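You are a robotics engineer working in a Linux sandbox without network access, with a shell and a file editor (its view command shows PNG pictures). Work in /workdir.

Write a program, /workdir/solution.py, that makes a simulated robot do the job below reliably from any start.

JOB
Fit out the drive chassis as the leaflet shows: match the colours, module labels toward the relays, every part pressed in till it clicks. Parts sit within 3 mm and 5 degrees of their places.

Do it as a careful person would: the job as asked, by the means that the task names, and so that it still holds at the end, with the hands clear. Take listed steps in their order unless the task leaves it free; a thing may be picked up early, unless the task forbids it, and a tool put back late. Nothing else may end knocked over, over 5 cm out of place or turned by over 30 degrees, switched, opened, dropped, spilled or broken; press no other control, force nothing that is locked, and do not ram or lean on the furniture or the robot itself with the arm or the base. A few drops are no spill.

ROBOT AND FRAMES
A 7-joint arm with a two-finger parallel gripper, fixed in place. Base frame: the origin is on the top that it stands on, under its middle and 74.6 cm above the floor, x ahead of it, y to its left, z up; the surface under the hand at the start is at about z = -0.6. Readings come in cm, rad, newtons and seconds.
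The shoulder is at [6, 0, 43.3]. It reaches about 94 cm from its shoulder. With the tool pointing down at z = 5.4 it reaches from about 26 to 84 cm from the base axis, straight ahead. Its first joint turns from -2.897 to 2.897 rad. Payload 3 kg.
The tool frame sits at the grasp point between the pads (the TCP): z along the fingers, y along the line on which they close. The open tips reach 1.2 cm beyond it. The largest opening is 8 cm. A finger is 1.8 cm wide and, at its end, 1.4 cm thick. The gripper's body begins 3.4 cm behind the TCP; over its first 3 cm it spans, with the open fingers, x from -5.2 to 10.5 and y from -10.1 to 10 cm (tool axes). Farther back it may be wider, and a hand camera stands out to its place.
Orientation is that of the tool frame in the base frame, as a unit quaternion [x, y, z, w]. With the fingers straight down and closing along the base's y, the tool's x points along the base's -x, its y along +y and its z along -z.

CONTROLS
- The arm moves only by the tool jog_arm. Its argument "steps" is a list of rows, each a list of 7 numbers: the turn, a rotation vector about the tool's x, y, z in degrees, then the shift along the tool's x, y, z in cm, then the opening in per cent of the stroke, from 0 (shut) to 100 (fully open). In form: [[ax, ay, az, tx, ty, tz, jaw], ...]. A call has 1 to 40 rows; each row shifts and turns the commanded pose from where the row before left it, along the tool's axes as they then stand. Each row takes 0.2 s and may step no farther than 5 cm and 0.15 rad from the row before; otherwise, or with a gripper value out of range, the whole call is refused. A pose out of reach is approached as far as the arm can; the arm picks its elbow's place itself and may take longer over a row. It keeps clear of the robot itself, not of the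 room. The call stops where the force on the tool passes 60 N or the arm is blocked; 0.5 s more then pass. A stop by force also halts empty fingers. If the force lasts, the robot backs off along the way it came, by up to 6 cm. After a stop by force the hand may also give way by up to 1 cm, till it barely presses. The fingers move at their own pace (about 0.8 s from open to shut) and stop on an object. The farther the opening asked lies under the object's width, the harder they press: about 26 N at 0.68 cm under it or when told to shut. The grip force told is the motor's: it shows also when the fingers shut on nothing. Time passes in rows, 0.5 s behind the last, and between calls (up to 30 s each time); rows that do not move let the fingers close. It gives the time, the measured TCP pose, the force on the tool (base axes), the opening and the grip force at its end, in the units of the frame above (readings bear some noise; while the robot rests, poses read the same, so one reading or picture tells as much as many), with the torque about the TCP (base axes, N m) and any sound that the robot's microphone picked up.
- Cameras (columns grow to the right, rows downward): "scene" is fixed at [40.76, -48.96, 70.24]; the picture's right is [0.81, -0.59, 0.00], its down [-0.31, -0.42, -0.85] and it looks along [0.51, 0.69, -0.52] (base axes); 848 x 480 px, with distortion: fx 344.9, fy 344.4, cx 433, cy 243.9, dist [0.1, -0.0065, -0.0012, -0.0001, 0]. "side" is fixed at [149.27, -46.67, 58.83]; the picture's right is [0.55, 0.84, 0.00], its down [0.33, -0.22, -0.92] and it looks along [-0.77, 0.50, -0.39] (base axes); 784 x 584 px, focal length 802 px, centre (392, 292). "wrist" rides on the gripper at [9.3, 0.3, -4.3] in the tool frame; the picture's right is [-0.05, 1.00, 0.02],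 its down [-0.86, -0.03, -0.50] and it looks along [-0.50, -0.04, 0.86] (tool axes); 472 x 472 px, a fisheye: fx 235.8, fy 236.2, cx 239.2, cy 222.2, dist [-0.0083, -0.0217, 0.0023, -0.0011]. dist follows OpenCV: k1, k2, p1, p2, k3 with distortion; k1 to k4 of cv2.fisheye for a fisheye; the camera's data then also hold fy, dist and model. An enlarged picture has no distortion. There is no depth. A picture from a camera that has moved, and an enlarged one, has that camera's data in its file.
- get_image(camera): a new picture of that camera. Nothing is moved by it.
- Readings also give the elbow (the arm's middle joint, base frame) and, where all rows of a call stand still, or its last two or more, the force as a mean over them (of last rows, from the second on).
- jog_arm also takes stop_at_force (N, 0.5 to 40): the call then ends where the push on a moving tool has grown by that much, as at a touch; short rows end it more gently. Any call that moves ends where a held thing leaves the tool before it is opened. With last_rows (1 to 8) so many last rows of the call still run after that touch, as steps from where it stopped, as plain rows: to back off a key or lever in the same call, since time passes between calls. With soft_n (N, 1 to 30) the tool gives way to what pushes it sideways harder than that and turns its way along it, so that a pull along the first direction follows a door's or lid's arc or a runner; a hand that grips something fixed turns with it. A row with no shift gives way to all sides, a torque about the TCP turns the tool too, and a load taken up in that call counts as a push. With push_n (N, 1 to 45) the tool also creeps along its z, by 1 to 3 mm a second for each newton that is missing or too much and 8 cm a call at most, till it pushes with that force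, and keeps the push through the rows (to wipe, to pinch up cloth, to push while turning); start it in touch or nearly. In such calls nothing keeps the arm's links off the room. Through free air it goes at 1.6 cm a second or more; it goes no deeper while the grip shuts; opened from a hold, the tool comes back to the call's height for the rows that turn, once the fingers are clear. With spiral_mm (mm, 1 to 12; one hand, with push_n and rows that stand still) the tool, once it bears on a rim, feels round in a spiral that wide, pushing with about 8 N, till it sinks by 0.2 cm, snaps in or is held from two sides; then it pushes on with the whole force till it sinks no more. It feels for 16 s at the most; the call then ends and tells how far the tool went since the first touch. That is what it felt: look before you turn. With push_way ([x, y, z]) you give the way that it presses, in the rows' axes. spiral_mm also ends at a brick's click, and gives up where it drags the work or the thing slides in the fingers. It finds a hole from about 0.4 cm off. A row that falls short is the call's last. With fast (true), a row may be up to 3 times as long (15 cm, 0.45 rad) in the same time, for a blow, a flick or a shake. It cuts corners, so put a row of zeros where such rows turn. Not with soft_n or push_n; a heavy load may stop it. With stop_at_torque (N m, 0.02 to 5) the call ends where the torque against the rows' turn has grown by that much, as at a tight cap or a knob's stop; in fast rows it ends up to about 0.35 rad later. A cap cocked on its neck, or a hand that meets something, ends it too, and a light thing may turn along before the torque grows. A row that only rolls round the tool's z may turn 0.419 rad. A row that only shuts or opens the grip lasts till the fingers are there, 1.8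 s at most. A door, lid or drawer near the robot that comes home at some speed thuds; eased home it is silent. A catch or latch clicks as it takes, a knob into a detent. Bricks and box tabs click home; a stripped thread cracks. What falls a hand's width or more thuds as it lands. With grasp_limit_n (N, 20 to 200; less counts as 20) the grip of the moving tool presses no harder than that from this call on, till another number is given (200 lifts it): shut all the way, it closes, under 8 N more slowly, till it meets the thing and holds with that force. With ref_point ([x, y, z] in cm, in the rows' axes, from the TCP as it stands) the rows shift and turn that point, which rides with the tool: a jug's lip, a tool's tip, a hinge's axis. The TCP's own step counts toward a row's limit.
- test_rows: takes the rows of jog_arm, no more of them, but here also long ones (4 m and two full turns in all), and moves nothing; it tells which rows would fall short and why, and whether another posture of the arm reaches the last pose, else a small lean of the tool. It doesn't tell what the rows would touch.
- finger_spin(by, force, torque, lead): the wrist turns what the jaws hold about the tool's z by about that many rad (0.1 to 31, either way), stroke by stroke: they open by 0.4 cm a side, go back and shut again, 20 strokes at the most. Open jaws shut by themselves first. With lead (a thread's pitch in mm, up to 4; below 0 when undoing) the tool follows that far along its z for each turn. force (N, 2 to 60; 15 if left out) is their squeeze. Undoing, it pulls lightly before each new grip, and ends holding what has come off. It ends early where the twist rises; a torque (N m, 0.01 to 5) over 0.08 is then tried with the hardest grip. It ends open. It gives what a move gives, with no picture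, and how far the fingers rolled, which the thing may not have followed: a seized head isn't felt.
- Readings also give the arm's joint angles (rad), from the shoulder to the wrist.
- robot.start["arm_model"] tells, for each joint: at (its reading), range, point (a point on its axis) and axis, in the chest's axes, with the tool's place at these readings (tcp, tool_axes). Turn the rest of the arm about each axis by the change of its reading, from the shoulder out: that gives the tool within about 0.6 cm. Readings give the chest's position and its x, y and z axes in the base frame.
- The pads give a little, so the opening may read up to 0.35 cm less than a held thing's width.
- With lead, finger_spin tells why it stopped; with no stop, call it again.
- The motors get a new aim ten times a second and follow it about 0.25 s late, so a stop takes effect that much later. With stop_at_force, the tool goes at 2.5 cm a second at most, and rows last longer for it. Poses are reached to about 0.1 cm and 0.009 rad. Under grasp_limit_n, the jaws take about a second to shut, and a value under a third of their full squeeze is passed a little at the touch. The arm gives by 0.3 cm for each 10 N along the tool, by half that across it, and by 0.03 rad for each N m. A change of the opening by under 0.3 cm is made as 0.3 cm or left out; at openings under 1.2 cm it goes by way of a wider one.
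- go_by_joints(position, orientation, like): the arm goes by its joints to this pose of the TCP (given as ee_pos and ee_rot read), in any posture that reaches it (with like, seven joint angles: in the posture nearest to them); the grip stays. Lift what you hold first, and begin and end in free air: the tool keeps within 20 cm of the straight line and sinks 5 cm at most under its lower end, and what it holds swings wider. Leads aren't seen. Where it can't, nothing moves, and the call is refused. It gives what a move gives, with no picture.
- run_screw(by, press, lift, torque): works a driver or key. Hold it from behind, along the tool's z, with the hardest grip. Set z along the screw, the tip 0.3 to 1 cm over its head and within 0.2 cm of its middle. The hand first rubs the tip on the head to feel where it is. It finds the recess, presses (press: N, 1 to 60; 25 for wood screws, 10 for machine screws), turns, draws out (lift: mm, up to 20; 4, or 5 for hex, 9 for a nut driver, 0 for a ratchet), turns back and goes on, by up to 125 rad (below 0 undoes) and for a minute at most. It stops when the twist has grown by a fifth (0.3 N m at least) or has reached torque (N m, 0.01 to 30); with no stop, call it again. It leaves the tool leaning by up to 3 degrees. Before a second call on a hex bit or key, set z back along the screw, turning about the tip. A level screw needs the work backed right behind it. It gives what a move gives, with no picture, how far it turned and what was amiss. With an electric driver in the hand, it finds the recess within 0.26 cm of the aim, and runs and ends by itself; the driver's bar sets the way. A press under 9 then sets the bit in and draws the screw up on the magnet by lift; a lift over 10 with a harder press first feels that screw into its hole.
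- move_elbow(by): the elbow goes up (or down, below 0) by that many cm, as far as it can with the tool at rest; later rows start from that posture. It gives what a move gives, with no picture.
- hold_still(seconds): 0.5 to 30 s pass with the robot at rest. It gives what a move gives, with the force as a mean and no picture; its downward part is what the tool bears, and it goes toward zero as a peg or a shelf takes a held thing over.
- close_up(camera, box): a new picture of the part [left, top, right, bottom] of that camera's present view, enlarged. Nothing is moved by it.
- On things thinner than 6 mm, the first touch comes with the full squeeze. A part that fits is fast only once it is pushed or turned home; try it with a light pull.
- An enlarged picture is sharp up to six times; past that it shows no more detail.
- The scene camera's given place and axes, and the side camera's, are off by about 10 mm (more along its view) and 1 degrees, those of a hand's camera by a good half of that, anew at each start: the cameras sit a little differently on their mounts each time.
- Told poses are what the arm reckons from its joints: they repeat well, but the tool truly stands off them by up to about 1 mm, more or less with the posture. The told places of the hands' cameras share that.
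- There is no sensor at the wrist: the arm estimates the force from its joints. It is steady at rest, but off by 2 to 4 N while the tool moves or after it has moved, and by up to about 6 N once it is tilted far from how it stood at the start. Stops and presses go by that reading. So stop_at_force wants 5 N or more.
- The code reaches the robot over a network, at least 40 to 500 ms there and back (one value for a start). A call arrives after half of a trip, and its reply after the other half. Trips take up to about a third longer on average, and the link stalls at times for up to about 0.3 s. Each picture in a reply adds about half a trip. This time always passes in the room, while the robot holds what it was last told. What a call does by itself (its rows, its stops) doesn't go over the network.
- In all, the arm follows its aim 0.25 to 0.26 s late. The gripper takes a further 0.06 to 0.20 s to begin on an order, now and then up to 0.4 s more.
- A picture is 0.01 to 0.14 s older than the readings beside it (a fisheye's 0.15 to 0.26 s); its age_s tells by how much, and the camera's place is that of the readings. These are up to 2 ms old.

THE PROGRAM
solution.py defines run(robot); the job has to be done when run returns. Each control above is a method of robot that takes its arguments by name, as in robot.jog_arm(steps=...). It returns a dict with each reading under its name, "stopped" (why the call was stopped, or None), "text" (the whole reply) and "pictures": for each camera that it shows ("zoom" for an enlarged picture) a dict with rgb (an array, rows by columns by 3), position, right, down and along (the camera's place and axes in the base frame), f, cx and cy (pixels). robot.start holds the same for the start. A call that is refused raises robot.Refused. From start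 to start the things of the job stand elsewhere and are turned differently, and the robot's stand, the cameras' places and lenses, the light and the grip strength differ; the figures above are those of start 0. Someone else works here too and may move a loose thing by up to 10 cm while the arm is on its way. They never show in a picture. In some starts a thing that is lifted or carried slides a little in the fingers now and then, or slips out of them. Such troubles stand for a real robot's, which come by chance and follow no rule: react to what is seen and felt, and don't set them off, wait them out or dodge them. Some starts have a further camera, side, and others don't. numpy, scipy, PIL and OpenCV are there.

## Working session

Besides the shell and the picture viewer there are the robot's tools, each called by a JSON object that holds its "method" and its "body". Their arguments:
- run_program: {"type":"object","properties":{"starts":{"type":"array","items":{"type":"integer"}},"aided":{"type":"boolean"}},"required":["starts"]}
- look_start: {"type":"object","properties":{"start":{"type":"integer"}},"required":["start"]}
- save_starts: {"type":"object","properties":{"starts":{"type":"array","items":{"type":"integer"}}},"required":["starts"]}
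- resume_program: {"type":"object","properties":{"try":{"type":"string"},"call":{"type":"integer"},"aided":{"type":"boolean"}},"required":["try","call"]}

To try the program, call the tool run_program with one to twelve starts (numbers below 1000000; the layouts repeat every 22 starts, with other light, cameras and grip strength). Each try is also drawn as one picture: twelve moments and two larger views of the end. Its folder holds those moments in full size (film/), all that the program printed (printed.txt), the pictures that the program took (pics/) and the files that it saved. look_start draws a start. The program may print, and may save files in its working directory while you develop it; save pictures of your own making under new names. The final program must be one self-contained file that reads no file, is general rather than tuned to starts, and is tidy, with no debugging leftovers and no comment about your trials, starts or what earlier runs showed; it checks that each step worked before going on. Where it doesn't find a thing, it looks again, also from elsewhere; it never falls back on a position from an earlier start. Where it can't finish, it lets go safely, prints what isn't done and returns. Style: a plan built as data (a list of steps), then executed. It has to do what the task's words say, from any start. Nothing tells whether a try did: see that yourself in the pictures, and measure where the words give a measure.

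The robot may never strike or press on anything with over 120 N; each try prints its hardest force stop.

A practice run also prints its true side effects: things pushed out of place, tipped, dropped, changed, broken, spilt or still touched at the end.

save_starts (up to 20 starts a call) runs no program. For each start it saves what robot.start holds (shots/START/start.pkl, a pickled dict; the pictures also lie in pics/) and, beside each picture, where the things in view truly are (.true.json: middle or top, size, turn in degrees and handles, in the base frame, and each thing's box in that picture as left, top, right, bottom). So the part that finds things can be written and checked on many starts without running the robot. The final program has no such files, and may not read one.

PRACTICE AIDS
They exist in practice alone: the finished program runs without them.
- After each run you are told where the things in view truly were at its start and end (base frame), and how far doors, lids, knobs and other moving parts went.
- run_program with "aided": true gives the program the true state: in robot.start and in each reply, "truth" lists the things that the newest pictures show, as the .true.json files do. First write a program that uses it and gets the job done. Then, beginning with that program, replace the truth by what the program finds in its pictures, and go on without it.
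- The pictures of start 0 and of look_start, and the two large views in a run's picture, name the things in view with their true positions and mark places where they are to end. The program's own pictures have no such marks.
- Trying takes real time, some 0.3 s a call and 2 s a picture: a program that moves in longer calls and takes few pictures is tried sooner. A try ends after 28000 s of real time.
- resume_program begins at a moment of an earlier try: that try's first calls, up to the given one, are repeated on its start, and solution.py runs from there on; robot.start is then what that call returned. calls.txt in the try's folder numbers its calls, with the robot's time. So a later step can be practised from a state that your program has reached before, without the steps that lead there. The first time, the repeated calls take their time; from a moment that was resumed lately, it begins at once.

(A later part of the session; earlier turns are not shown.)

{"method": "run_program", "body": {"starts": [143,144,145,149,151,153,154,155,159,160,161,163], "aided": true}}

```text
start 143: the program ran to its end; ended at 2006 s after 1411 calls; force stops 1, the hardest at 60 N; side effects: none; picture: runs/018_start143/film.png
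truly, at the start (base frame, cm): drive chassis middle [46.9, 36.7, 1.5], turned 111.0 degrees; white power module middle [58.6, 3.0, 3.3], turned 133.0 degrees; orange drive module middle [67.2, 26.2, 2.2], turned 17.0 degrees; yellow drive module middle [67.3, 11.2, 3.3], turned 133.0 degrees; teal drive module middle [50.2, -5.0, 0.5], turned 106.0 degrees; white terminal plug middle [35.0, 70.8, 0.0], turned -128.0 degrees; orange terminal plug middle [46.4, 61.3, 0.0], turned -88.0 degrees; yellow terminal plug middle [36.3, 48.0, 0.0], turned -71.0 degrees; teal terminal plug middle [42.9, 65.6, 0.0], turned 103.0 degrees; plug-in relay middle [19.3, 65.2, 0.3], turned -155.0 degrees; plug-in relay middle [25.3, 61.8, 2.4], turned -54.0 degrees; plug-in relay middle [12.2, 60.0, 0.3], turned 32.0 degrees; red flat fuse middle [13.4, 48.3, -0.3], turned 109.0 degrees; blue flat fuse middle [22.8, 39.5, -0.3], turned 138.0 degrees; clock battery middle [17.0, 59.7, 2.8], turned -107.0 degrees; chassis module board middle [60.1, 10.0, 0.2], turned 133.0 degrees
truly, at the end (base frame, cm): drive chassis middle [46.9, 36.7, 1.5], turned 111.0 degrees; white power module middle [46.5, 27.9, 3.9], turned 111.0 degrees; orange drive module middle [44.6, 32.9, 3.9], turned 110.0 degrees; yellow drive module middle [42.7, 38.0, 3.9], turned 111.0 degrees; teal drive module middle [40.8, 43.0, 3.9], turned 110.0 degrees; white terminal plug middle [45.4, 27.4, 7.4], turned 111.0 degrees; orange terminal plug middle [43.5, 32.5, 7.4], turned -69.0 degrees; yellow terminal plug middle [41.6, 37.5, 7.4], turned -69.0 degrees; teal terminal plug middle [39.7, 42.6, 7.4], turned -70.0 degrees; plug-in relay middle [51.5, 37.8, 3.0], turned -69.0 degrees; plug-in relay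 middle [52.9, 34.0, 2.9], turned -69.0 degrees; plug-in relay middle [54.3, 30.2, 2.9], turned 111.0 degrees; red flat fuse middle [50.2, 41.2, 2.5], turned 111.0 degrees; blue flat fuse middle [49.1, 43.9, 2.4], turned -69.0 degrees; clock battery middle [48.0, 47.0, 2.4], turned -117.0 degrees
1411 1733 ++++++++++++++ 208s 344s 347:it slipped out 1028: can't get there 1061: can't get there 1311s

start 144: the program ran to its end; ended at 1836 s after 1329 calls; force stops 0; side effects: none; picture: runs/018_start144/film.png
truly, at the start (base frame, cm): drive chassis middle [40.7, 43.4, 1.9], turned 124.0 degrees; white power module middle [51.0, 13.2, 3.7], turned 116.0 degrees; orange drive module middle [61.4, 39.2, 0.9], turned 66.0 degrees; yellow drive module middle [61.8, 18.4, 3.7], turned 116.0 degrees; teal drive module middle [37.5, 18.0, 2.3], turned -142.0 degrees; white terminal plug middle [40.3, 71.6, 0.4], turned -165.0 degrees; orange terminal plug middle [27.9, 79.6, 0.4], turned 165.0 degrees; yellow terminal plug middle [23.1, 62.9, 2.1], turned -64.0 degrees; teal terminal plug middle [38.6, 60.3, 0.4], turned 134.0 degrees; plug-in relay middle [30.9, 53.8, 0.7], turned -127.0 degrees; plug-in relay middle [17.3, 72.9, 0.7], turned 19.0 degrees; plug-in relay middle [18.2, 47.0, 0.7], turned -36.0 degrees; red flat fuse middle [14.2, 62.4, 2.2], turned -64.0 degrees; blue flat fuse middle [-1.1, 51.1, 0.1], turned 2.0 degrees; clock battery middle [11.5, 64.4, 3.2], turned -160.0 degrees; drive chassis leaflet middle [17.6, 26.8, 12.9], turned 128.0 degrees
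truly, at the end (base frame, cm): drive chassis middle [40.7, 43.4, 1.9], turned 124.0 degrees; white power module middle [42.4, 34.7, 4.3], turned 124.0 degrees; orange drive module middle [39.3, 39.2, 4.3], turned 124.0 degrees; yellow drive module middle [36.3, 43.7, 4.3], turned 124.0 degrees; teal drive module middle [33.2, 48.2, 4.3], turned 124.0 degrees; white terminal plug middle [41.4, 34.1, 7.9], turned -56.0 degrees; orange terminal plug middle [38.3, 38.5, 7.8], turned -56.0 degrees; yellow terminal plug middle [35.3, 43.0, 7.9], turned 124.0 degrees; teal terminal plug middle [32.2, 47.5, 7.9], turned 124.0 degrees; plug-in relay middle [44.9, 45.6, 3.4], turned 124.0 degrees; plug-in relay middle [47.2, 42.2, 3.3], turned -56.0 degrees; plug-in relay middle [49.4, 38.8, 3.4], turned -56.0 degrees; red flat fuse middle [42.8, 48.6, 2.9], turned -56.0 degrees; blue flat fuse middle [41.2, 51.0, 2.9], turned 124.0 degrees; clock battery middle [39.3, 53.6, 2.9], turned -154.0 degrees
1329 1649 ++++++++++++++

start 145: the program ran to its end; ended at 1726 s after 1119 calls; force stops 2, the hardest at 75 N; side effects: none; picture: runs/018_start145/film.png
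truly, at the start (base frame, cm): drive chassis middle [55.2, 4.1, 1.5], turned 114.0 degrees; white power module middle [48.0, -29.7, 3.4], turned 108.0 degrees; orange drive module middle [65.4, -10.4, 2.4], turned 95.0 degrees; yellow drive module middle [66.9, -36.2, 0.5], turned 116.0 degrees; teal drive module middle [33.6, -24.5, 0.5], turned -178.0 degrees; white terminal plug middle [66.1, 23.8, 0.0], turned 157.0 degrees; orange terminal plug middle [62.3, 41.7, 0.0], turned 69.0 degrees; yellow terminal plug middle [53.0, 29.9, 1.7], turned -90.0 degrees; teal terminal plug middle [60.4, 23.9, 1.7], turned -90.0 degrees; plug-in relay middle [52.9, 24.0, 2.5], turned -90.0 degrees; plug-in relay middle [51.4, 41.5, 0.3], turned 179.0 degrees; plug-in relay middle [40.7, 41.5, 0.3], turned -179.0 degrees; red flat fuse middle [36.0, 33.9, -0.3], turned 3.0 degrees; blue flat fuse middle [44.6, 28.9, 1.8], turned -90.0 degrees; clock battery middle [44.9, 39.1, 2.8], turned 51.0 degrees; chassis plug board middle [51.5, 29.9, 0.2], turned 90.0 degrees
truly, at the end (base frame, cm): drive chassis middle [55.1, 4.2, 1.5], turned 114.0 degrees; white power module middle [55.2, -4.9, 3.9], turned 114.0 degrees; orange drive module middle [53.0, 0.2, 4.0], turned 114.0 degrees; yellow drive module middle [50.7, 5.2, 4.0], turned 114.0 degrees; teal drive module middle [48.4, 10.3, 4.0], turned 114.0 degrees; white terminal plug middle [54.1, -5.4, 7.6], turned -66.0 degrees; orange terminal plug middle [51.8, -0.3, 7.6], turned 114.0 degrees; yellow terminal plug middle [49.6, 4.8, 7.6], turned -65.0 degrees; teal terminal plug middle [47.3, 9.8, 7.6], turned 114.0 degrees; plug-in relay middle [61.4, 1.8, 3.0], turned -66.0 degrees; plug-in relay middle [59.6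, 5.5, 3.0], turned 114.0 degrees; plug-in relay middle [63.0, -2.0, 3.0], turned -66.0 degrees; red flat fuse middle [58.1, 9.0, 2.5], turned 115.0 degrees; blue flat fuse middle [56.9, 11.7, 2.5], turned 115.0 degrees; clock battery middle [55.5, 14.8, 2.5], turned 104.0 degrees
1119 1590 ++++++++++++++ 464s

start 149: the program ran to its end; ended at 2628 s after 1691 calls; force stops 2, the hardest at 91 N; side effects: none; picture: runs/018_start149/film.png
truly, at the start (base frame, cm): drive chassis middle [38.8, 39.8, 2.0], turned -57.0 degrees; white power module middle [56.4, 7.3, 1.0], turned 139.0 degrees; orange drive module middle [61.2, 32.2, 1.0], turned -16.0 degrees; yellow drive module middle [70.0, 18.0, 1.0], turned -164.0 degrees; teal drive module middle [42.4, 6.3, 1.0], turned -145.0 degrees; white terminal plug middle [35.6, 62.6, 0.6], turned 107.0 degrees; orange terminal plug middle [32.7, 66.3, 0.6], turned 48.0 degrees; yellow terminal plug middle [13.6, 68.6, 0.6], turned -72.0 degrees; teal terminal plug middle [31.2, 73.1, 0.6], turned -45.0 degrees; plug-in relay middle [24.0, 55.7, 2.9], turned -51.0 degrees; plug-in relay middle [16.9, 64.3, 2.9], turned 125.0 degrees; plug-in relay middle [17.9, 50.7, 2.9], turned -51.0 degrees; red flat fuse middle [24.0, 47.7, 0.3], turned -28.0 degrees; blue flat fuse middle [19.4, 44.4, 0.3], turned -48.0 degrees; clock battery middle [8.7, 59.5, 3.2], turned 170.0 degrees; drive chassis leaflet middle [13.8, 22.8, 13.1], turned 133.0 degrees
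truly, at the end (base frame, cm): drive chassis middle [38.8, 39.8, 2.0], turned -57.0 degrees; white power module middle [37.3, 48.2, 4.3], turned -57.0 degrees; orange drive module middle [40.2, 43.8, 4.3], turned -57.0 degrees; yellow drive module middle [43.0, 39.4, 4.3], turned -57.0 degrees; teal drive module middle [45.9, 35.1, 4.3], turned -57.0 degrees; white terminal plug middle [38.3, 48.8, 7.7], turned -57.0 degrees; orange terminal plug middle [41.2, 44.4, 7.7], turned 123.0 degrees; yellow terminal plug middle [44.0, 40.1, 7.7], turned -56.0 degrees; teal terminal plug middle [46.9, 35.8, 7.7], turned -56.0 degrees; plug-in relay middle [32.6, 41.1, 3.4], turned -57.0 degrees; plug-in relay middle [34.7, 37.8, 3.4], turned -57.0 degrees; plug-in relay middle [30.5, 44.3, 3.4], turned 123.0 degrees; red flat fuse middle [36.7, 34.9, 3.0], turned 123.0 degrees; blue flat fuse middle [38.2, 32.6, 2.9], turned -57.0 degrees; clock battery middle [39.9, 29.9, 2.9], turned 3.0 degrees
1691 2201 ++++++++++++++ 258s 424s 466: can't get there 476: can't get there 486: can't get there 1235s 1287s 1422s 1514s 1537s

start 151: the program ran to its end; ended at 3392 s after 2193 calls; force stops 1, the hardest at 60 N; side effects: none; picture: runs/018_start151/film.png
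truly, at the start (base frame, cm): drive chassis middle [52.5, 30.8, 1.9], turned -127.0 degrees; white power module middle [80.3, 43.1, 3.2], turned -118.0 degrees; orange drive module middle [70.8, 44.2, 3.8], turned -120.0 degrees; yellow drive module middle [48.1, 52.0, 1.0], turned -21.0 degrees; teal drive module middle [60.4, 50.1, 3.8], turned -120.0 degrees; white terminal plug middle [24.0, 15.2, 0.5], turned -35.0 degrees; orange terminal plug middle [33.8, 25.0, 0.5], turned -154.0 degrees; yellow terminal plug middle [35.9, 10.5, 2.2], turned -109.0 degrees; teal terminal plug middle [30.3, 28.3, 0.5], turned 173.0 degrees; plug-in relay middle [45.3, 19.3, 0.8], turned -29.0 degrees; plug-in relay middle [33.6, 5.1, 2.9], turned 67.0 degrees; plug-in relay middle [47.2, -4.6, 0.8], turned 51.0 degrees; red flat fuse middle [43.2, -6.8, 0.2], turned 73.0 degrees; blue flat fuse middle [38.1, -5.1, 0.2], turned -113.0 degrees; clock battery middle [41.2, 2.9, 3.3], turned -19.0 degrees; drive chassis leaflet middle [70.0, 10.1, 13.0], turned -127.0 degrees
truly, at the end (base frame, cm): drive chassis middle [52.5, 30.8, 1.9], turned -127.0 degrees; white power module middle [60.2, 35.1, 4.4], turned -127.0 degrees; orange drive module middle [56.9, 30.8, 4.4], turned -127.0 degrees; yellow drive module middle [53.6, 26.5, 4.4], turned -127.0 degrees; teal drive module middle [50.3, 22.2, 4.4], turned -127.0 degrees; white terminal plug middle [61.2, 34.4, 7.9], turned -127.0 degrees; orange terminal plug middle [58.0, 30.1, 8.0], turned -127.0 degrees; yellow terminal plug middle [54.6, 25.7, 7.9], turned -127.0 degrees; teal terminal plug middle [51.3, 21.4, 7.9], turned -127.0 degrees; plug-in relay middle [49.1, 34.1, 3.4], turned 53.0 degrees; plug-in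 relay middle [54.0, 40.5, 3.4], turned -127.0 degrees; plug-in relay middle [51.5, 37.3, 3.4], turned 53.0 degrees; red flat fuse middle [46.9, 31.1, 2.9], turned -127.0 degrees; blue flat fuse middle [45.1, 28.8, 2.9], turned -127.0 degrees; clock battery middle [43.1, 26.2, 2.9], turned -175.0 degrees; drive chassis leaflet middle [69.9, 9.9, 13.0], turned -127.0 degrees
truly, parts that move: returns mailer tuck flap turns from 90 (shut) to 0 (open) degrees: -0 at the start, -0 to -0 on the way, -0 at the end
2193 2607 ++++++++++++++ 1328R 1581:lie where it did 1748R 1750R 1752R 1752: can't get there 1754:the measured one

start 153: the program ran to its end; ended at 1747 s after 1289 calls; force stops 3, the hardest at 88 N; side effects: none; picture: runs/018_start153/film.png
truly, at the start (base frame, cm): drive chassis middle [57.2, 27.0, 1.9], turned 0.0 degrees; white power module middle [47.8, -6.8, 3.7], turned 102.0 degrees; orange drive module middle [55.5, 10.9, 1.6], turned 97.0 degrees; yellow drive module middle [70.5, 4.6, 1.0], turned 110.0 degrees; teal drive module middle [46.2, 0.8, 3.7], turned 102.0 degrees; white terminal plug middle [61.8, 61.9, 0.5], turned -21.0 degrees; orange terminal plug middle [57.9, 39.7, 0.5], turned -88.0 degrees; yellow terminal plug middle [54.0, 50.4, 2.1], turned -90.0 degrees; teal terminal plug middle [66.8, 50.7, 0.5], turned -168.0 degrees; plug-in relay middle [54.1, 44.8, 2.8], turned -90.0 degrees; plug-in relay middle [54.0, 56.0, 2.8], turned -90.0 degrees; plug-in relay middle [46.2, 44.8, 2.8], turned -90.0 degrees; red flat fuse middle [38.8, 40.9, 0.2], turned 94.0 degrees; blue flat fuse middle [38.3, 44.1, 0.2], turned -100.0 degrees; clock battery middle [47.2, 57.0, 3.2], turned 109.0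 degrees; chassis module board middle [52.7, -1.8, 0.7], turned 102.0 degrees
truly, at the end (base frame, cm): drive chassis middle [57.2, 27.0, 1.9], turned 0.0 degrees; white power module middle [49.4, 30.4, 4.2], turned -1.0 degrees; orange drive module middle [54.6, 30.3, 4.2], turned 0.0 degrees; yellow drive module middle [59.8, 30.3, 4.2], turned 0.0 degrees; teal drive module middle [65.0, 30.3, 4.2], turned 0.0 degrees; white terminal plug middle [49.4, 31.6, 7.6], turned 179.0 degrees; orange terminal plug middle [54.6, 31.5, 7.6], turned 179.0 degrees; yellow terminal plug middle [59.8, 31.5, 7.6], turned 0.0 degrees; teal terminal plug middle [65.0, 31.5, 7.6], turned -180.0 degrees; plug-in relay middle [48.8, 22.6, 3.3], turned 180.0 degrees; plug-in relay middle [52.7, 22.6, 3.3], turned 179.0 degrees; plug-in relay middle [56.6, 22.5, 3.3], turned 179.0 degrees; red flat fuse middle [60.1, 22.5, 2.8], turned 0.0 degrees; blue flat fuse middle [63.0, 22.5, 2.9], turned 0.0 degrees; clock battery middle [66.1, 22.5, 2.8], turned 27.0 degrees; chassis module board middle [52.7, -1.8, 0.7], turned 102.0 degrees
1289 1620 ++++++++++++++ 773s 913s

start 154: the program ran to its end; ended at 2175 s after 1444 calls; force stops 0; side effects: none; picture: runs/018_start154/film.png
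truly, at the start (base frame, cm): drive chassis middle [50.7, 13.8, 1.6], turned 103.0 degrees; white power module middle [12.4, 37.3, 0.6], turned -50.0 degrees; orange drive module middle [31.2, 6.9, 0.6], turned 41.0 degrees; yellow drive module middle [34.9, 18.3, 0.6], turned 165.0 degrees; teal drive module middle [30.9, 39.5, 0.6], turned -110.0 degrees; white terminal plug middle [65.1, 0.9, 0.1], turned -105.0 degrees; orange terminal plug middle [79.7, 4.0, 1.8], turned -7.0 degrees; yellow terminal plug middle [64.1, 18.6, 0.1], turned -146.0 degrees; teal terminal plug middle [73.6, -1.3, 0.1], turned 140.0 degrees; plug-in relay middle [87.6, 13.8, 0.4], turned 105.0 degrees; plug-in relay middle [80.9, 11.1, 2.6], turned 171.0 degrees; plug-in relay middle [79.6, 29.2, 0.4], turned -130.0 degrees; red flat fuse middle [71.8, 29.7, -0.1], turned 170.0 degrees; blue flat fuse middle [67.9, 30.6, -0.1], turned -97.0 degrees; clock battery middle [82.5, 21.2, 2.9], turned -165.0 degrees
truly, at the end (base frame, cm): drive chassis middle [50.7, 13.8, 1.6], turned 103.0 degrees; white power module middle [49.3, 5.1, 4.0], turned 103.0 degrees; orange drive module middle [48.0, 10.4, 4.0], turned 103.0 degrees; yellow drive module middle [46.8, 15.6, 4.0], turned 103.0 degrees; teal drive module middle [45.5, 20.9, 4.0], turned 103.0 degrees; white terminal plug middle [48.0, 4.8, 7.5], turned 103.0 degrees; orange terminal plug middle [46.8, 10.1, 7.5], turned -77.0 degrees; yellow terminal plug middle [45.6, 15.4, 7.6], turned 103.0 degrees; teal terminal plug middle [44.3, 20.6, 7.6], turned 103.0 degrees; plug-in relay middle [55.4, 14.3, 3.1], turned -77.0 degrees; plug-in relay middle [57.3, 6.4, 3.1], turned -76.0 degrees; plug-in relay middle [56.3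, 10.4, 3.0], turned 103.0 degrees; red flat fuse middle [54.6, 17.9, 2.6], turned -76.0 degrees; blue flat fuse middle [53.9, 20.7, 2.6], turned -76.0 degrees; clock battery middle [53.1, 23.9, 2.6], turned 58.0 degrees
1444 1802 ++++++++++++++ 825: can't get there 835: can't get there 998:it has moved

start 155: the program ran to its end; ended at 1642 s after 967 calls; force stops 1, the hardest at 64 N; side effects: none; picture: runs/018_start155/film.png
truly, at the start (base frame, cm): drive chassis middle [56.5, 22.2, 1.7], turned 154.0 degrees; white power module middle [44.0, -13.4, 0.7], turned 155.0 degrees; orange drive module middle [70.2, 4.9, 2.4], turned -80.0 degrees; yellow drive module middle [67.0, -11.2, 3.5], turned 101.0 degrees; teal drive module middle [42.3, -4.5, 0.7], turned 150.0 degrees; white terminal plug middle [63.0, 52.1, 0.2], turned -141.0 degrees; orange terminal plug middle [55.4, 54.0, 1.9], turned 99.0 degrees; yellow terminal plug middle [49.8, 46.8, 1.9], turned -77.0 degrees; teal terminal plug middle [65.2, 45.0, 0.2], turned 129.0 degrees; plug-in relay middle [51.1, 41.2, 2.6], turned -77.0 degrees; plug-in relay middle [48.4, 52.4, 2.6], turned -77.0 degrees; plug-in relay middle [37.7, 32.7, 0.5], turned 178.0 degrees; red flat fuse middle [33.5, 55.5, -0.1], turned -58.0 degrees; blue flat fuse middle [42.1, 44.0, 2.0], turned -77.0 degrees; clock battery middle [38.0, 53.1, 3.0], turned -34.0 degrees; chassis module board middle [60.4, -8.4, 0.4], turned 101.0 degrees
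truly, at the end (base frame, cm): drive chassis middle [56.5, 22.2, 1.7], turned 154.0 degrees; white power module middle [62.2, 15.6, 4.1], turned 154.0 degrees; orange drive module middle [57.4, 18.0, 4.1], turned 154.0 degrees; yellow drive module middle [52.6, 20.3, 4.1], turned 154.0 degrees; teal drive module middle [47.8, 22.6, 4.1], turned 154.0 degrees; white terminal plug middle [61.7, 14.5, 7.6], turned -26.0 degrees; orange terminal plug middle [56.8, 16.8, 7.6], turned 154.0 degrees; yellow terminal plug middle [52.0, 19.2, 7.6], turned -26.0 degrees; teal terminal plug middle [47.2, 21.5, 7.6], turned -26.0 degrees; plug-in relay middle [62.6, 24.3, 3.1], turned -26.0 degrees; plug-in relay middle [59.0, 26.1, 3.1], turned -26.0 degrees; plug-in relay middle [66.2, 22.6, 3.1], turned -26.0 degrees; red flat fuse middle [55.8, 27.7, 2.7], turned 154.0 degrees; blue flat fuse middle [53.2, 28.9, 2.7], turned 155.0 degrees; clock battery middle [50.2, 30.3, 2.6], turned 29.0 degrees; chassis module board middle [60.6, -8.5, 0.4], turned 101.0 degrees
967 1519 ++++++++++++++

start 159: the program ran to its end; ended at 1493 s after 1057 calls; force stops 0; side effects: none; picture: runs/018_start159/film.png
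truly, at the start (base frame, cm): drive chassis middle [57.1, 26.4, 1.7], turned 22.0 degrees; white power module middle [37.2, -11.6, 0.7], turned -21.0 degrees; orange drive module middle [73.7, 8.3, 0.7], turned 104.0 degrees; yellow drive module middle [63.8, -4.1, 3.6], turned 102.0 degrees; teal drive module middle [49.7, -16.9, 0.7], turned -145.0 degrees; white terminal plug middle [60.0, 59.8, 0.2], turned -136.0 degrees; orange terminal plug middle [63.5, 52.2, 0.2], turned 71.0 degrees; yellow terminal plug middle [48.7, 47.4, 1.9], turned -78.0 degrees; teal terminal plug middle [66.6, 47.3, 0.2], turned -68.0 degrees; plug-in relay middle [49.9, 41.5, 2.7], turned -73.0 degrees; plug-in relay middle [47.5, 53.2, 2.7], turned -78.0 degrees; plug-in relay middle [41.7, 39.8, 2.7], turned -78.0 degrees; red flat fuse middle [30.1, 45.3, -0.1], turned 178.0 degrees; blue flat fuse middle [40.7, 44.7, 2.0], turned -78.0 degrees; clock battery middle [39.7, 50.7, 3.0], turned 23.0 degrees; drive chassis leaflet middle [25.3, 17.9, 12.6], turned 104.0 degrees
truly, at the end (base frame, cm): drive chassis middle [57.1, 26.4, 1.7], turned 22.0 degrees; white power module middle [48.0, 26.6, 4.2], turned 22.0 degrees; orange drive module middle [53.2, 28.7, 4.2], turned 22.0 degrees; yellow drive module middle [58.4, 30.8, 4.2], turned 22.0 degrees; teal drive module middle [63.5, 32.9, 4.2], turned 22.0 degrees; white terminal plug middle [47.6, 27.8, 7.8], turned 22.0 degrees; orange terminal plug middle [52.7, 29.9, 7.8], turned 23.0 degrees; yellow terminal plug middle [57.9, 32.0, 7.8], turned 23.0 degrees; teal terminal plug middle [63.0, 34.2, 7.8], turned 22.0 degrees; plug-in relay middle [54.5, 20.2, 3.2], turned -158.0 degrees; plug-in relay middle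 [58.4, 21.8, 3.2], turned 23.0 degrees; plug-in relay middle [50.7, 18.6, 3.2], turned 22.0 degrees; red flat fuse middle [61.9, 23.2, 2.7], turned -157.0 degrees; blue flat fuse middle [64.7, 24.4, 2.7], turned -158.0 degrees; clock battery middle [67.8, 25.7, 2.7], turned -42.0 degrees; chassis module board middle [56.9, -1.2, 0.4], turned 102.0 degrees
1057 1392 ++++++++++++++ 241R

start 160: the program ran to its end; ended at 2348 s after 1390 calls; force stops 0; side effects: none; picture: runs/018_start160/film.png
truly, at the start (base frame, cm): drive chassis middle [48.5, 33.2, 2.2], turned 116.0 degrees; white power module middle [57.0, 0.5, 4.0], turned 138.0 degrees; orange drive module middle [67.7, 21.7, 1.2], turned -57.0 degrees; yellow drive module middle [67.3, -2.8, 1.2], turned -51.0 degrees; teal drive module middle [48.4, -6.0, 1.2], turned -127.0 degrees; white terminal plug middle [40.5, 56.1, 2.4], turned 115.0 degrees; orange terminal plug middle [29.4, 63.3, 0.8], turned -163.0 degrees; yellow terminal plug middle [34.2, 52.5, 2.4], turned -60.0 degrees; teal terminal plug middle [50.4, 56.2, 0.8], turned -144.0 degrees; plug-in relay middle [37.1, 47.5, 3.2], turned 116.0 degrees; plug-in relay middle [31.3, 57.5, 3.2], turned -60.0 degrees; plug-in relay middle [23.3, 39.6, 1.0], turned -54.0 degrees; red flat fuse middle [13.4, 57.6, 0.5], turned -46.0 degrees; blue flat fuse middle [18.2, 47.9, 0.5], turned -145.0 degrees; clock battery middle [21.1, 54.1, 3.5], turned -75.0 degrees; chassis plug board middle [33.0, 51.8, 0.9], turned 120.0 degrees
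truly, at the end (base frame, cm): drive chassis middle [48.5, 33.2, 2.2], turned 116.0 degrees; white power module middle [48.9, 24.4, 4.6], turned 116.0 degrees; orange drive module middle [46.6, 29.3, 4.6], turned 116.0 degrees; yellow drive module middle [44.2, 34.1, 4.6], turned 116.0 degrees; teal drive module middle [41.8, 38.9, 4.6], turned 116.0 degrees; white terminal plug middle [47.8, 23.9, 8.1], turned -64.0 degrees; orange terminal plug middle [45.4, 28.7, 8.1], turned -64.0 degrees; yellow terminal plug middle [43.1, 33.6, 8.1], turned -64.0 degrees; teal terminal plug middle [40.7, 38.4, 8.1], turned -64.0 degrees; plug-in relay middle [52.9, 34.7, 3.7], turned -64.0 degrees; plug-in relay middle [56.4, 27.4, 3.6], turned -63.0 degrees; plug-in relay middle [54.6, 31.1, 3.6], turned -64.0 degrees; red flat fuse middle [51.3, 38.0, 3.2], turned -64.0 degrees; blue flat fuse middle [50.0, 40.6, 3.2], turned 117.0 degrees; clock battery middle [48.6, 43.5, 3.2], turned 134.0 degrees
truly, parts that move: returns mailer tuck flap turns from 90 (shut) to 0 (open) degrees: -0 at the start, -0 to -0 on the way, -0 at the end
1390 2066 ++++++++++++++ 235s 238:it slipped out 734s 1094s

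start 161: the program ran to its end; ended at 1798 s after 1105 calls; force stops 0; side effects: none; picture: runs/018_start161/film.png
truly, at the start (base frame, cm): drive chassis middle [46.8, 37.7, 1.7], turned -144.0 degrees; white power module middle [46.9, 14.7, 3.5], turned 127.0 degrees; orange drive module middle [67.7, 26.6, 0.7], turned 116.0 degrees; yellow drive module middle [61.3, 15.6, 3.5], turned 127.0 degrees; teal drive module middle [51.8, 8.3, 3.5], turned 127.0 degrees; white terminal plug middle [41.8, 59.6, 0.2], turned -23.0 degrees; orange terminal plug middle [36.8, 68.9, 0.2], turned 140.0 degrees; yellow terminal plug middle [26.9, 56.6, 1.9], turned -55.0 degrees; teal terminal plug middle [38.6, 63.1, 0.2], turned -26.0 degrees; plug-in relay middle [30.3, 51.9, 2.6], turned -55.0 degrees; plug-in relay middle [18.9, 64.5, 0.5], turned -145.0 degrees; plug-in relay middle [23.6, 47.2, 2.6], turned 131.0 degrees; red flat fuse middle [8.8, 55.2, 0.0], turned 21.0 degrees; blue flat fuse middle [30.9, 44.7, 0.0], turned 32.0 degrees; clock battery middle [14.4, 57.1, 3.0], turned -117.0 degrees; drive chassis leaflet middle [21.2, 18.2, 12.7], turned 126.0 degrees
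truly, at the end (base frame, cm): drive chassis middle [46.8, 37.7, 1.7], turned -144.0 degrees; white power module middle [55.3, 39.6, 4.1], turned -144.0 degrees; orange drive module middle [51.0, 36.5, 4.1], turned -144.0 degrees; yellow drive module middle [46.6, 33.4, 4.1], turned -144.0 degrees; teal drive module middle [42.3, 30.2, 4.1], turned -144.0 degrees; white terminal plug middle [56.1, 38.6, 7.6], turned 36.0 degrees; orange terminal plug middle [51.7, 35.5, 7.6], turned 36.0 degrees; yellow terminal plug middle [47.3, 32.4, 7.6], turned 35.0 degrees; teal terminal plug middle [43.0, 29.2, 7.6], turned 36.0 degrees; plug-in relay middle [51.1, 46.5, 3.1], turned -144.0 degrees; plug-in relay middle [47.8, 44.2, 3.1], turned 36.0 degrees; plug-in relay middle [44.5, 41.8, 3.1], turned -144.0 degrees; red flat fuse middle [41.6, 39.7, 2.6], turned -144.0 degrees; blue flat fuse middle [39.2, 38.0, 2.6], turned -144.0 degrees; clock battery middle [36.6, 36.1, 2.6], turned -22.0 degrees
1105 1544 ++++++++++++++

start 163: the program ran to its end; ended at 1487 s after 1131 calls; force stops 1, the hardest at 61 N; side effects: none; picture: runs/018_start163/film.png
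truly, at the start (base frame, cm): drive chassis middle [37.0, 47.0, 1.6], turned 133.0 degrees; white power module middle [46.6, 25.6, 3.5], turned 127.0 degrees; orange drive module middle [56.3, 32.8, 3.5], turned 127.0 degrees; yellow drive module middle [50.9, 39.7, 2.4], turned -49.0 degrees; teal drive module middle [51.5, 19.1, 3.5], turned 127.0 degrees; white terminal plug middle [28.3, 71.9, 0.2], turned 65.0 degrees; orange terminal plug middle [24.6, 76.4, 0.2], turned 91.0 degrees; yellow terminal plug middle [15.2, 62.0, 1.9], turned -39.0 degrees; teal terminal plug middle [24.3, 64.0, 1.9], turned -39.0 degrees; plug-in relay middle [24.6, 54.4, 0.4], turned 8.0 degrees; plug-in relay middle [10.7, 65.6, 2.6], turned -39.0 degrees; plug-in relay middle [14.6, 51.9, 2.6], turned -39.0 degrees; red flat fuse middle [7.4, 57.7, 1.9], turned 140.0 degrees; blue flat fuse middle [1.6, 52.8, -0.1], turned -28.0 degrees; clock battery middle [4.9, 59.2, 2.9], turned -73.0 degrees; drive chassis leaflet middle [15.5, 26.1, 12.6], turned 140.0 degrees
truly, at the end (base frame, cm): drive chassis middle [37.0, 47.0, 1.6], turned 133.0 degrees; white power module middle [40.0, 38.7, 4.0], turned 133.0 degrees; orange drive module middle [36.3, 42.6, 4.0], turned 133.0 degrees; yellow drive module middle [32.6, 46.6, 4.0], turned 133.0 degrees; teal drive module middle [28.9, 50.6, 4.0], turned 133.0 degrees; white terminal plug middle [39.0, 37.8, 7.6], turned 133.0 degrees; orange terminal plug middle [35.3, 41.8, 7.6], turned -47.0 degrees; yellow terminal plug middle [31.7, 45.7, 7.6], turned -47.0 degrees; teal terminal plug middle [28.0, 49.7, 7.6], turned 133.0 degrees; plug-in relay middle [46.3, 43.7, 3.1], turned -47.0 degrees; plug-in relay middle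 [43.6, 46.8, 3.1], turned -47.0 degrees; plug-in relay middle [40.8, 49.7, 3.1], turned -47.0 degrees; red flat fuse middle [38.3, 52.4, 2.6], turned 133.0 degrees; blue flat fuse middle [36.3, 54.6, 2.6], turned 133.0 degrees; clock battery middle [34.1, 57.0, 2.6], turned 154.0 degrees
1131 1473 ++++++++++++++ 453s 671: can't get there 876s 1064:it has moved
```

```bash
cd /workdir/dev && export OMP_NUM_THREADS=1 OPENBLAS_NUM_THREADS=1 && cp -r src src_018; W=140 ./lg 018_start151 200 2200 | grep -E "PLAN|DRAG|SETBACK|REFUSED" | sed 's/tcp\[[^]]*\]//; s/up\[[^]]*\]//; s/ o1.6//; s/array//' | cut -c1-110
```

```text
[216] DRAG white module 16.0 None
[216] PLAN white module NONE 371
[216] DRAG white module 16.0 None
[216] DRAG white module inf ('[78.84 43.08 8.16] ', ([-4.5 , -7.79, 0. ]))
[245] DRAG white module 16.0 None
[245] PLAN white module NONE 408
[245] DRAG white module 16.0 ('[78.06 40.93 5.28] ', ([-8.86, 1.56, 0. ]))
[245] PLAN orange module y-15/-15 w6.21>stand:7  to[39. 41.5 2.7] 412
[269] DRAG white module 16.0 ('[78.06 40.93 5.28] ', ([-8.86, 1.56, 0. ]))
[353] DRAG white module 16.0 ('[77.05 39.39 5.48] ', ([-8.86, 1.56, 0. ]))
[373] DRAG white module 16.0 ('[77.03 39.43 5.5 ] ', ([-8.86, 1.56, 0. ]))
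[397] DRAG white module 16.0 ('[76.97 39.3 5.53] ', ([-8.86, 1.56, 0. ]))
[424] DRAG white module 7.5 ('[76.92 39.23 5.47] ', ([-8.86, 1.56, 0. ]))
[448] DRAG white module 8.1 ('[77.05 38.92 5.37] ', ([-9.87, 3.59, 0. ]))
[522] DRAG white module 16.0 ('[77.18 38.8 5.33] ', ([-9.87, 3.59, 0. ]))
[596] DRAG white module 16.0 ('[77.32 37.71 5.18] ', ([-9.87, 3.59, 0. ]))
[672] DRAG white module 16.0 ('[76.83 37.71 5.21] ', ([-9.87, 3.59, 0. ]))
[748] DRAG white module 7.8 ('[75.64 37.77 5.64] ', ([-7.05, 2.57, 0. ]))
[822] DRAG white module 6.7 ('[75.64 37.65 5.63] ', ([-7.79, 4.5 , 0. ]))
[896] DRAG white module 6.9 ('[75.77 37.45 5.5 ] ', ([-9.09, 5.25, 0. ]))
[970] DRAG white module 16.0 ('[75.51 36.02 5.34] ', ([-8.04, 6.75, 0. ]))
[996] DRAG white module 7.8 ('[76.06 36.29 5.21] ', ([-9.09, 5.25, 0. ]))
[1016] DRAG white module 6.9 ('[76.54 37.33 5.3 ] ', ([-9.09, 5.25, 0. ]))
[1091] DRAG white module 7.2 None
[1091] PLAN white module z+24/+45 w6.02>lie:20  to[ 46.5 -30.5 0.96] 1252
[1117] PLAN white module y+45/-45 w6.21>stand:7  to[ 46.5 -30.5 2.7] 1297
[1146] PLAN white module x+0/+0 w2.52>seat:1  to[60.16 35.17 4.35] 1338
[1181] PLAN orange module x+0/+0 w2.52>seat:1  to[56.88 30.82 4.38] 1387
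[1214] PLAN yellow module y-30/+60 w6.21>stand:7  to[42. 47.5 2.7] 1437
[1242] PLAN yellow module x+0/+0 w2.52>seat:1  to[53.59 26.49 4.36] 1473
[1278] PLAN teal module x+0/+0 w2.52>seat:1  to[50.33 22.16 4.36] 1523
[1312] PLAN white plug y-7/-7 w3.11>lie:17  to[40.5 44.5 0.47] 1569
[1328] REFUSED go_by_joints it found no way there; nothing moved
[1328] SETBACK a move was refused: it found no way there; nothing moved
[1343] PLAN white plug y-30/+60 w3.11>stand:9  to[40.5 44.5 1.01] 1604
[1374] PLAN white plug x+0/+0 w1.55>seat:1  to[61.18 34.4 7.89] 1637
[1420] PLAN orange plug y+0/+0 w3.11>lie:15  to[40.5 44.5 0.47] 1692
[1444] PLAN orange plug y-30/+60 w3.11>stand:9  to[40.5 44.5 1.01] 1721
[1475] PLAN orange plug x+0/+0 w1.55>seat:1  to[57.9 30.07 7.89] 1752
[1518] PLAN yellow plug x-1/+0 w1.55>seat:2  to[54.61 25.74 7.89] 1801
[1573] PLAN teal plug y+8/+7 w3.11>lie:15  to[40.5 44.5 0.47] 1859
[1581] SETBACK it doesn't lie where it did
[1643] PLAN teal plug y+0/+0 w3.11>lie:15  to[40.5 44.5 0.47] 1955
[1665] PLAN teal plug y-30/+60 w3.11>stand:9  to[40.5 44.5 1.01] 1982
[1693] PLAN teal plug x+0/+0 w1.55>seat:1  to[51.34 21.42 7.91] 2012
[1736] PLAN relay K1 x+1/+0 w2.14>seat:2  to[54.01 40.56 3.38] 2063
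[1748] REFUSED go_by_joints it found no way there; nothing moved
[1748] SETBACK a move was refused: it found no way there; nothing moved
[1750] REFUSED go_by_joints it found no way there; nothing moved
[1750] SETBACK a move was refused: it found no way there; nothing moved
[1752] REFUSED go_by_joints it found no way there; nothing moved
[1752] SETBACK a move was refused: it found no way there; nothing moved
[1752] SETBACK the arm can't get there
[1754] SETBACK stopped in row 5: the arm was blocked (arm near the robot's body); the commanded pose is now th
[1758] PLAN relay K1 x-1/+0 w2.14>seat:6  to[54.01 40.56 3.38] 2083
[1785] DRAG relay K2 7.3 ('[47.24 -4.57 2.97] ', ([ 1.3 , -7.39, 0. ]))
[1816] PLAN relay K2 y+1/+0 w2.72>lie:14  to[ 46.5 -30.5 0.75] 2153
[1840] PLAN relay K2 y-30/+60 w2.72>stand:8  to[ 46.5 -30.5 1.73] 2181
[1871] PLAN relay K2 x+0/+0 w2.14>seat:2  to[51.58 37.27 3.39] 2215
[1912] PLAN relay K3 y-30/+60 w2.72>stand:8  to[31.5 50.5 1.73] 2263
[1942] PLAN relay K3 x+0/+0 w2.14>seat:2  to[49.1 34.05 3.37] 2297
[1981] PLAN red fuse y-25/+60 w2.91>slot:12  to[31.39 18.66 2.22] 2345
[2012] PLAN red fuse x+0/+0 w1.16>seat:5  to[46.87 31.12 2.87] 2380
[2048] PLAN blue fuse y+3/+3 w2.91>lie:18  to[31.5 50.5 0.19] 2427
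[2073] PLAN blue fuse y-25/+60 w2.91>slot:11  to[31.4 18.68 2.19] 2455
[2105] PLAN blue fuse x+0/+0 w1.16>seat:4  to[45.13 28.78 2.9 ] 2492
[2138] PLAN battery y-7/-7 w1.63>seat:3  to[43.16 26.14 2.89] 2536
```

```bash
cd /workdir/dev && ls ../runs/018_start151; for r in 143 149 154 163; do grep -B3 "SETBACK the arm can" ../runs/018_start$r/log.txt | grep -E "PLAN|DRAG|SETBACK| \. " | sed 's/  */ /g' | cut -c1-130; echo; done
```

```text
calls.txt
film
film.png
log.txt
pics
printed.txt
replies.pkl
snaps.pkl
solution.py
[1027] PLAN red fuse y+3/+4 o1.0 w2.90>lie:19 tcp[1.16 0. 1.14] to[-7.5 56.5 -0.37] 1326
[1028] . jog 1 [51.55 37.76 10.78] F [ 1. -1. 0.] w 3.94 0 
[1028] SETBACK the arm can't get there
[1060] PLAN red fuse y-12/-19 o1.6 w2.90>lie:19 tcp[1.33 0. 0.49] to[-7.5 56.5 -0.37] 1358
[1061] . jog 1 [12.93 56.81 12.63] F [ 2. -3. -0.] w 4.54 0 
[1061] SETBACK the arm can't get there

[465] PLAN yellow module y-29/+60 o1.6 w5.95>stand:7 tcp[0.81 0. 0.93] to[57. 23.5 4.57] 668
[466] . jog 1 [40.81 44.32 11.57] F [-1. 0. 0.] w 7.53 0 
[466] SETBACK the arm can't get there
[475] PLAN yellow module y+30/-60 o1.6 w5.95>stand:9 tcp[1.35 0. 2.49] to[57. 23.5 4.57] 677
[476] . jog 1 [67.13 26.01 13.03] F [-1. 1. 1.] w 7.53 0 
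[476] SETBACK the arm can't get there
[485] PLAN yellow module y-29/+60 o1.6 w5.95>stand:11 tcp[0.81 0. 2.49] to[57. 23.5 4.57] 685
[486] . jog 1 [67.68 26.1 12.93] F [-2. 1. 1.] w 7.53 0 
[486] SETBACK the arm can't get there

[824] PLAN teal plug y-30/+60 o1.6 w3.09>stand:10 tcp[1.07 0. 1.73] to[ 61.5 -12.5 0.67] 1076
[825] . jog 1 [78.54 2.31 12.04] F [-2. -2. 2.] w 4.72 0 
[825] SETBACK the arm can't get there
[834] PLAN teal plug y-30/+60 o1.6 w3.09>stand:14 tcp[1.07 0. 1.73] to[ 61.5 -12.5 0.67] 1086
[835] . jog 1 [78.42 1.82 12.12] F [-2. -1. 1.] w 4.72 0 
[835] SETBACK the arm can't get there

[670] PLAN relay K1 y-31/+60 o1.6 w2.71>stand:9 tcp[1.01 0. 1.46] to[57. 28. 3.38] 876
[671] . jog 1 [27.94 49.55 13.67] F [-2. -0. -1.] w 4.28 0 
[671] SETBACK the arm can't get there
```

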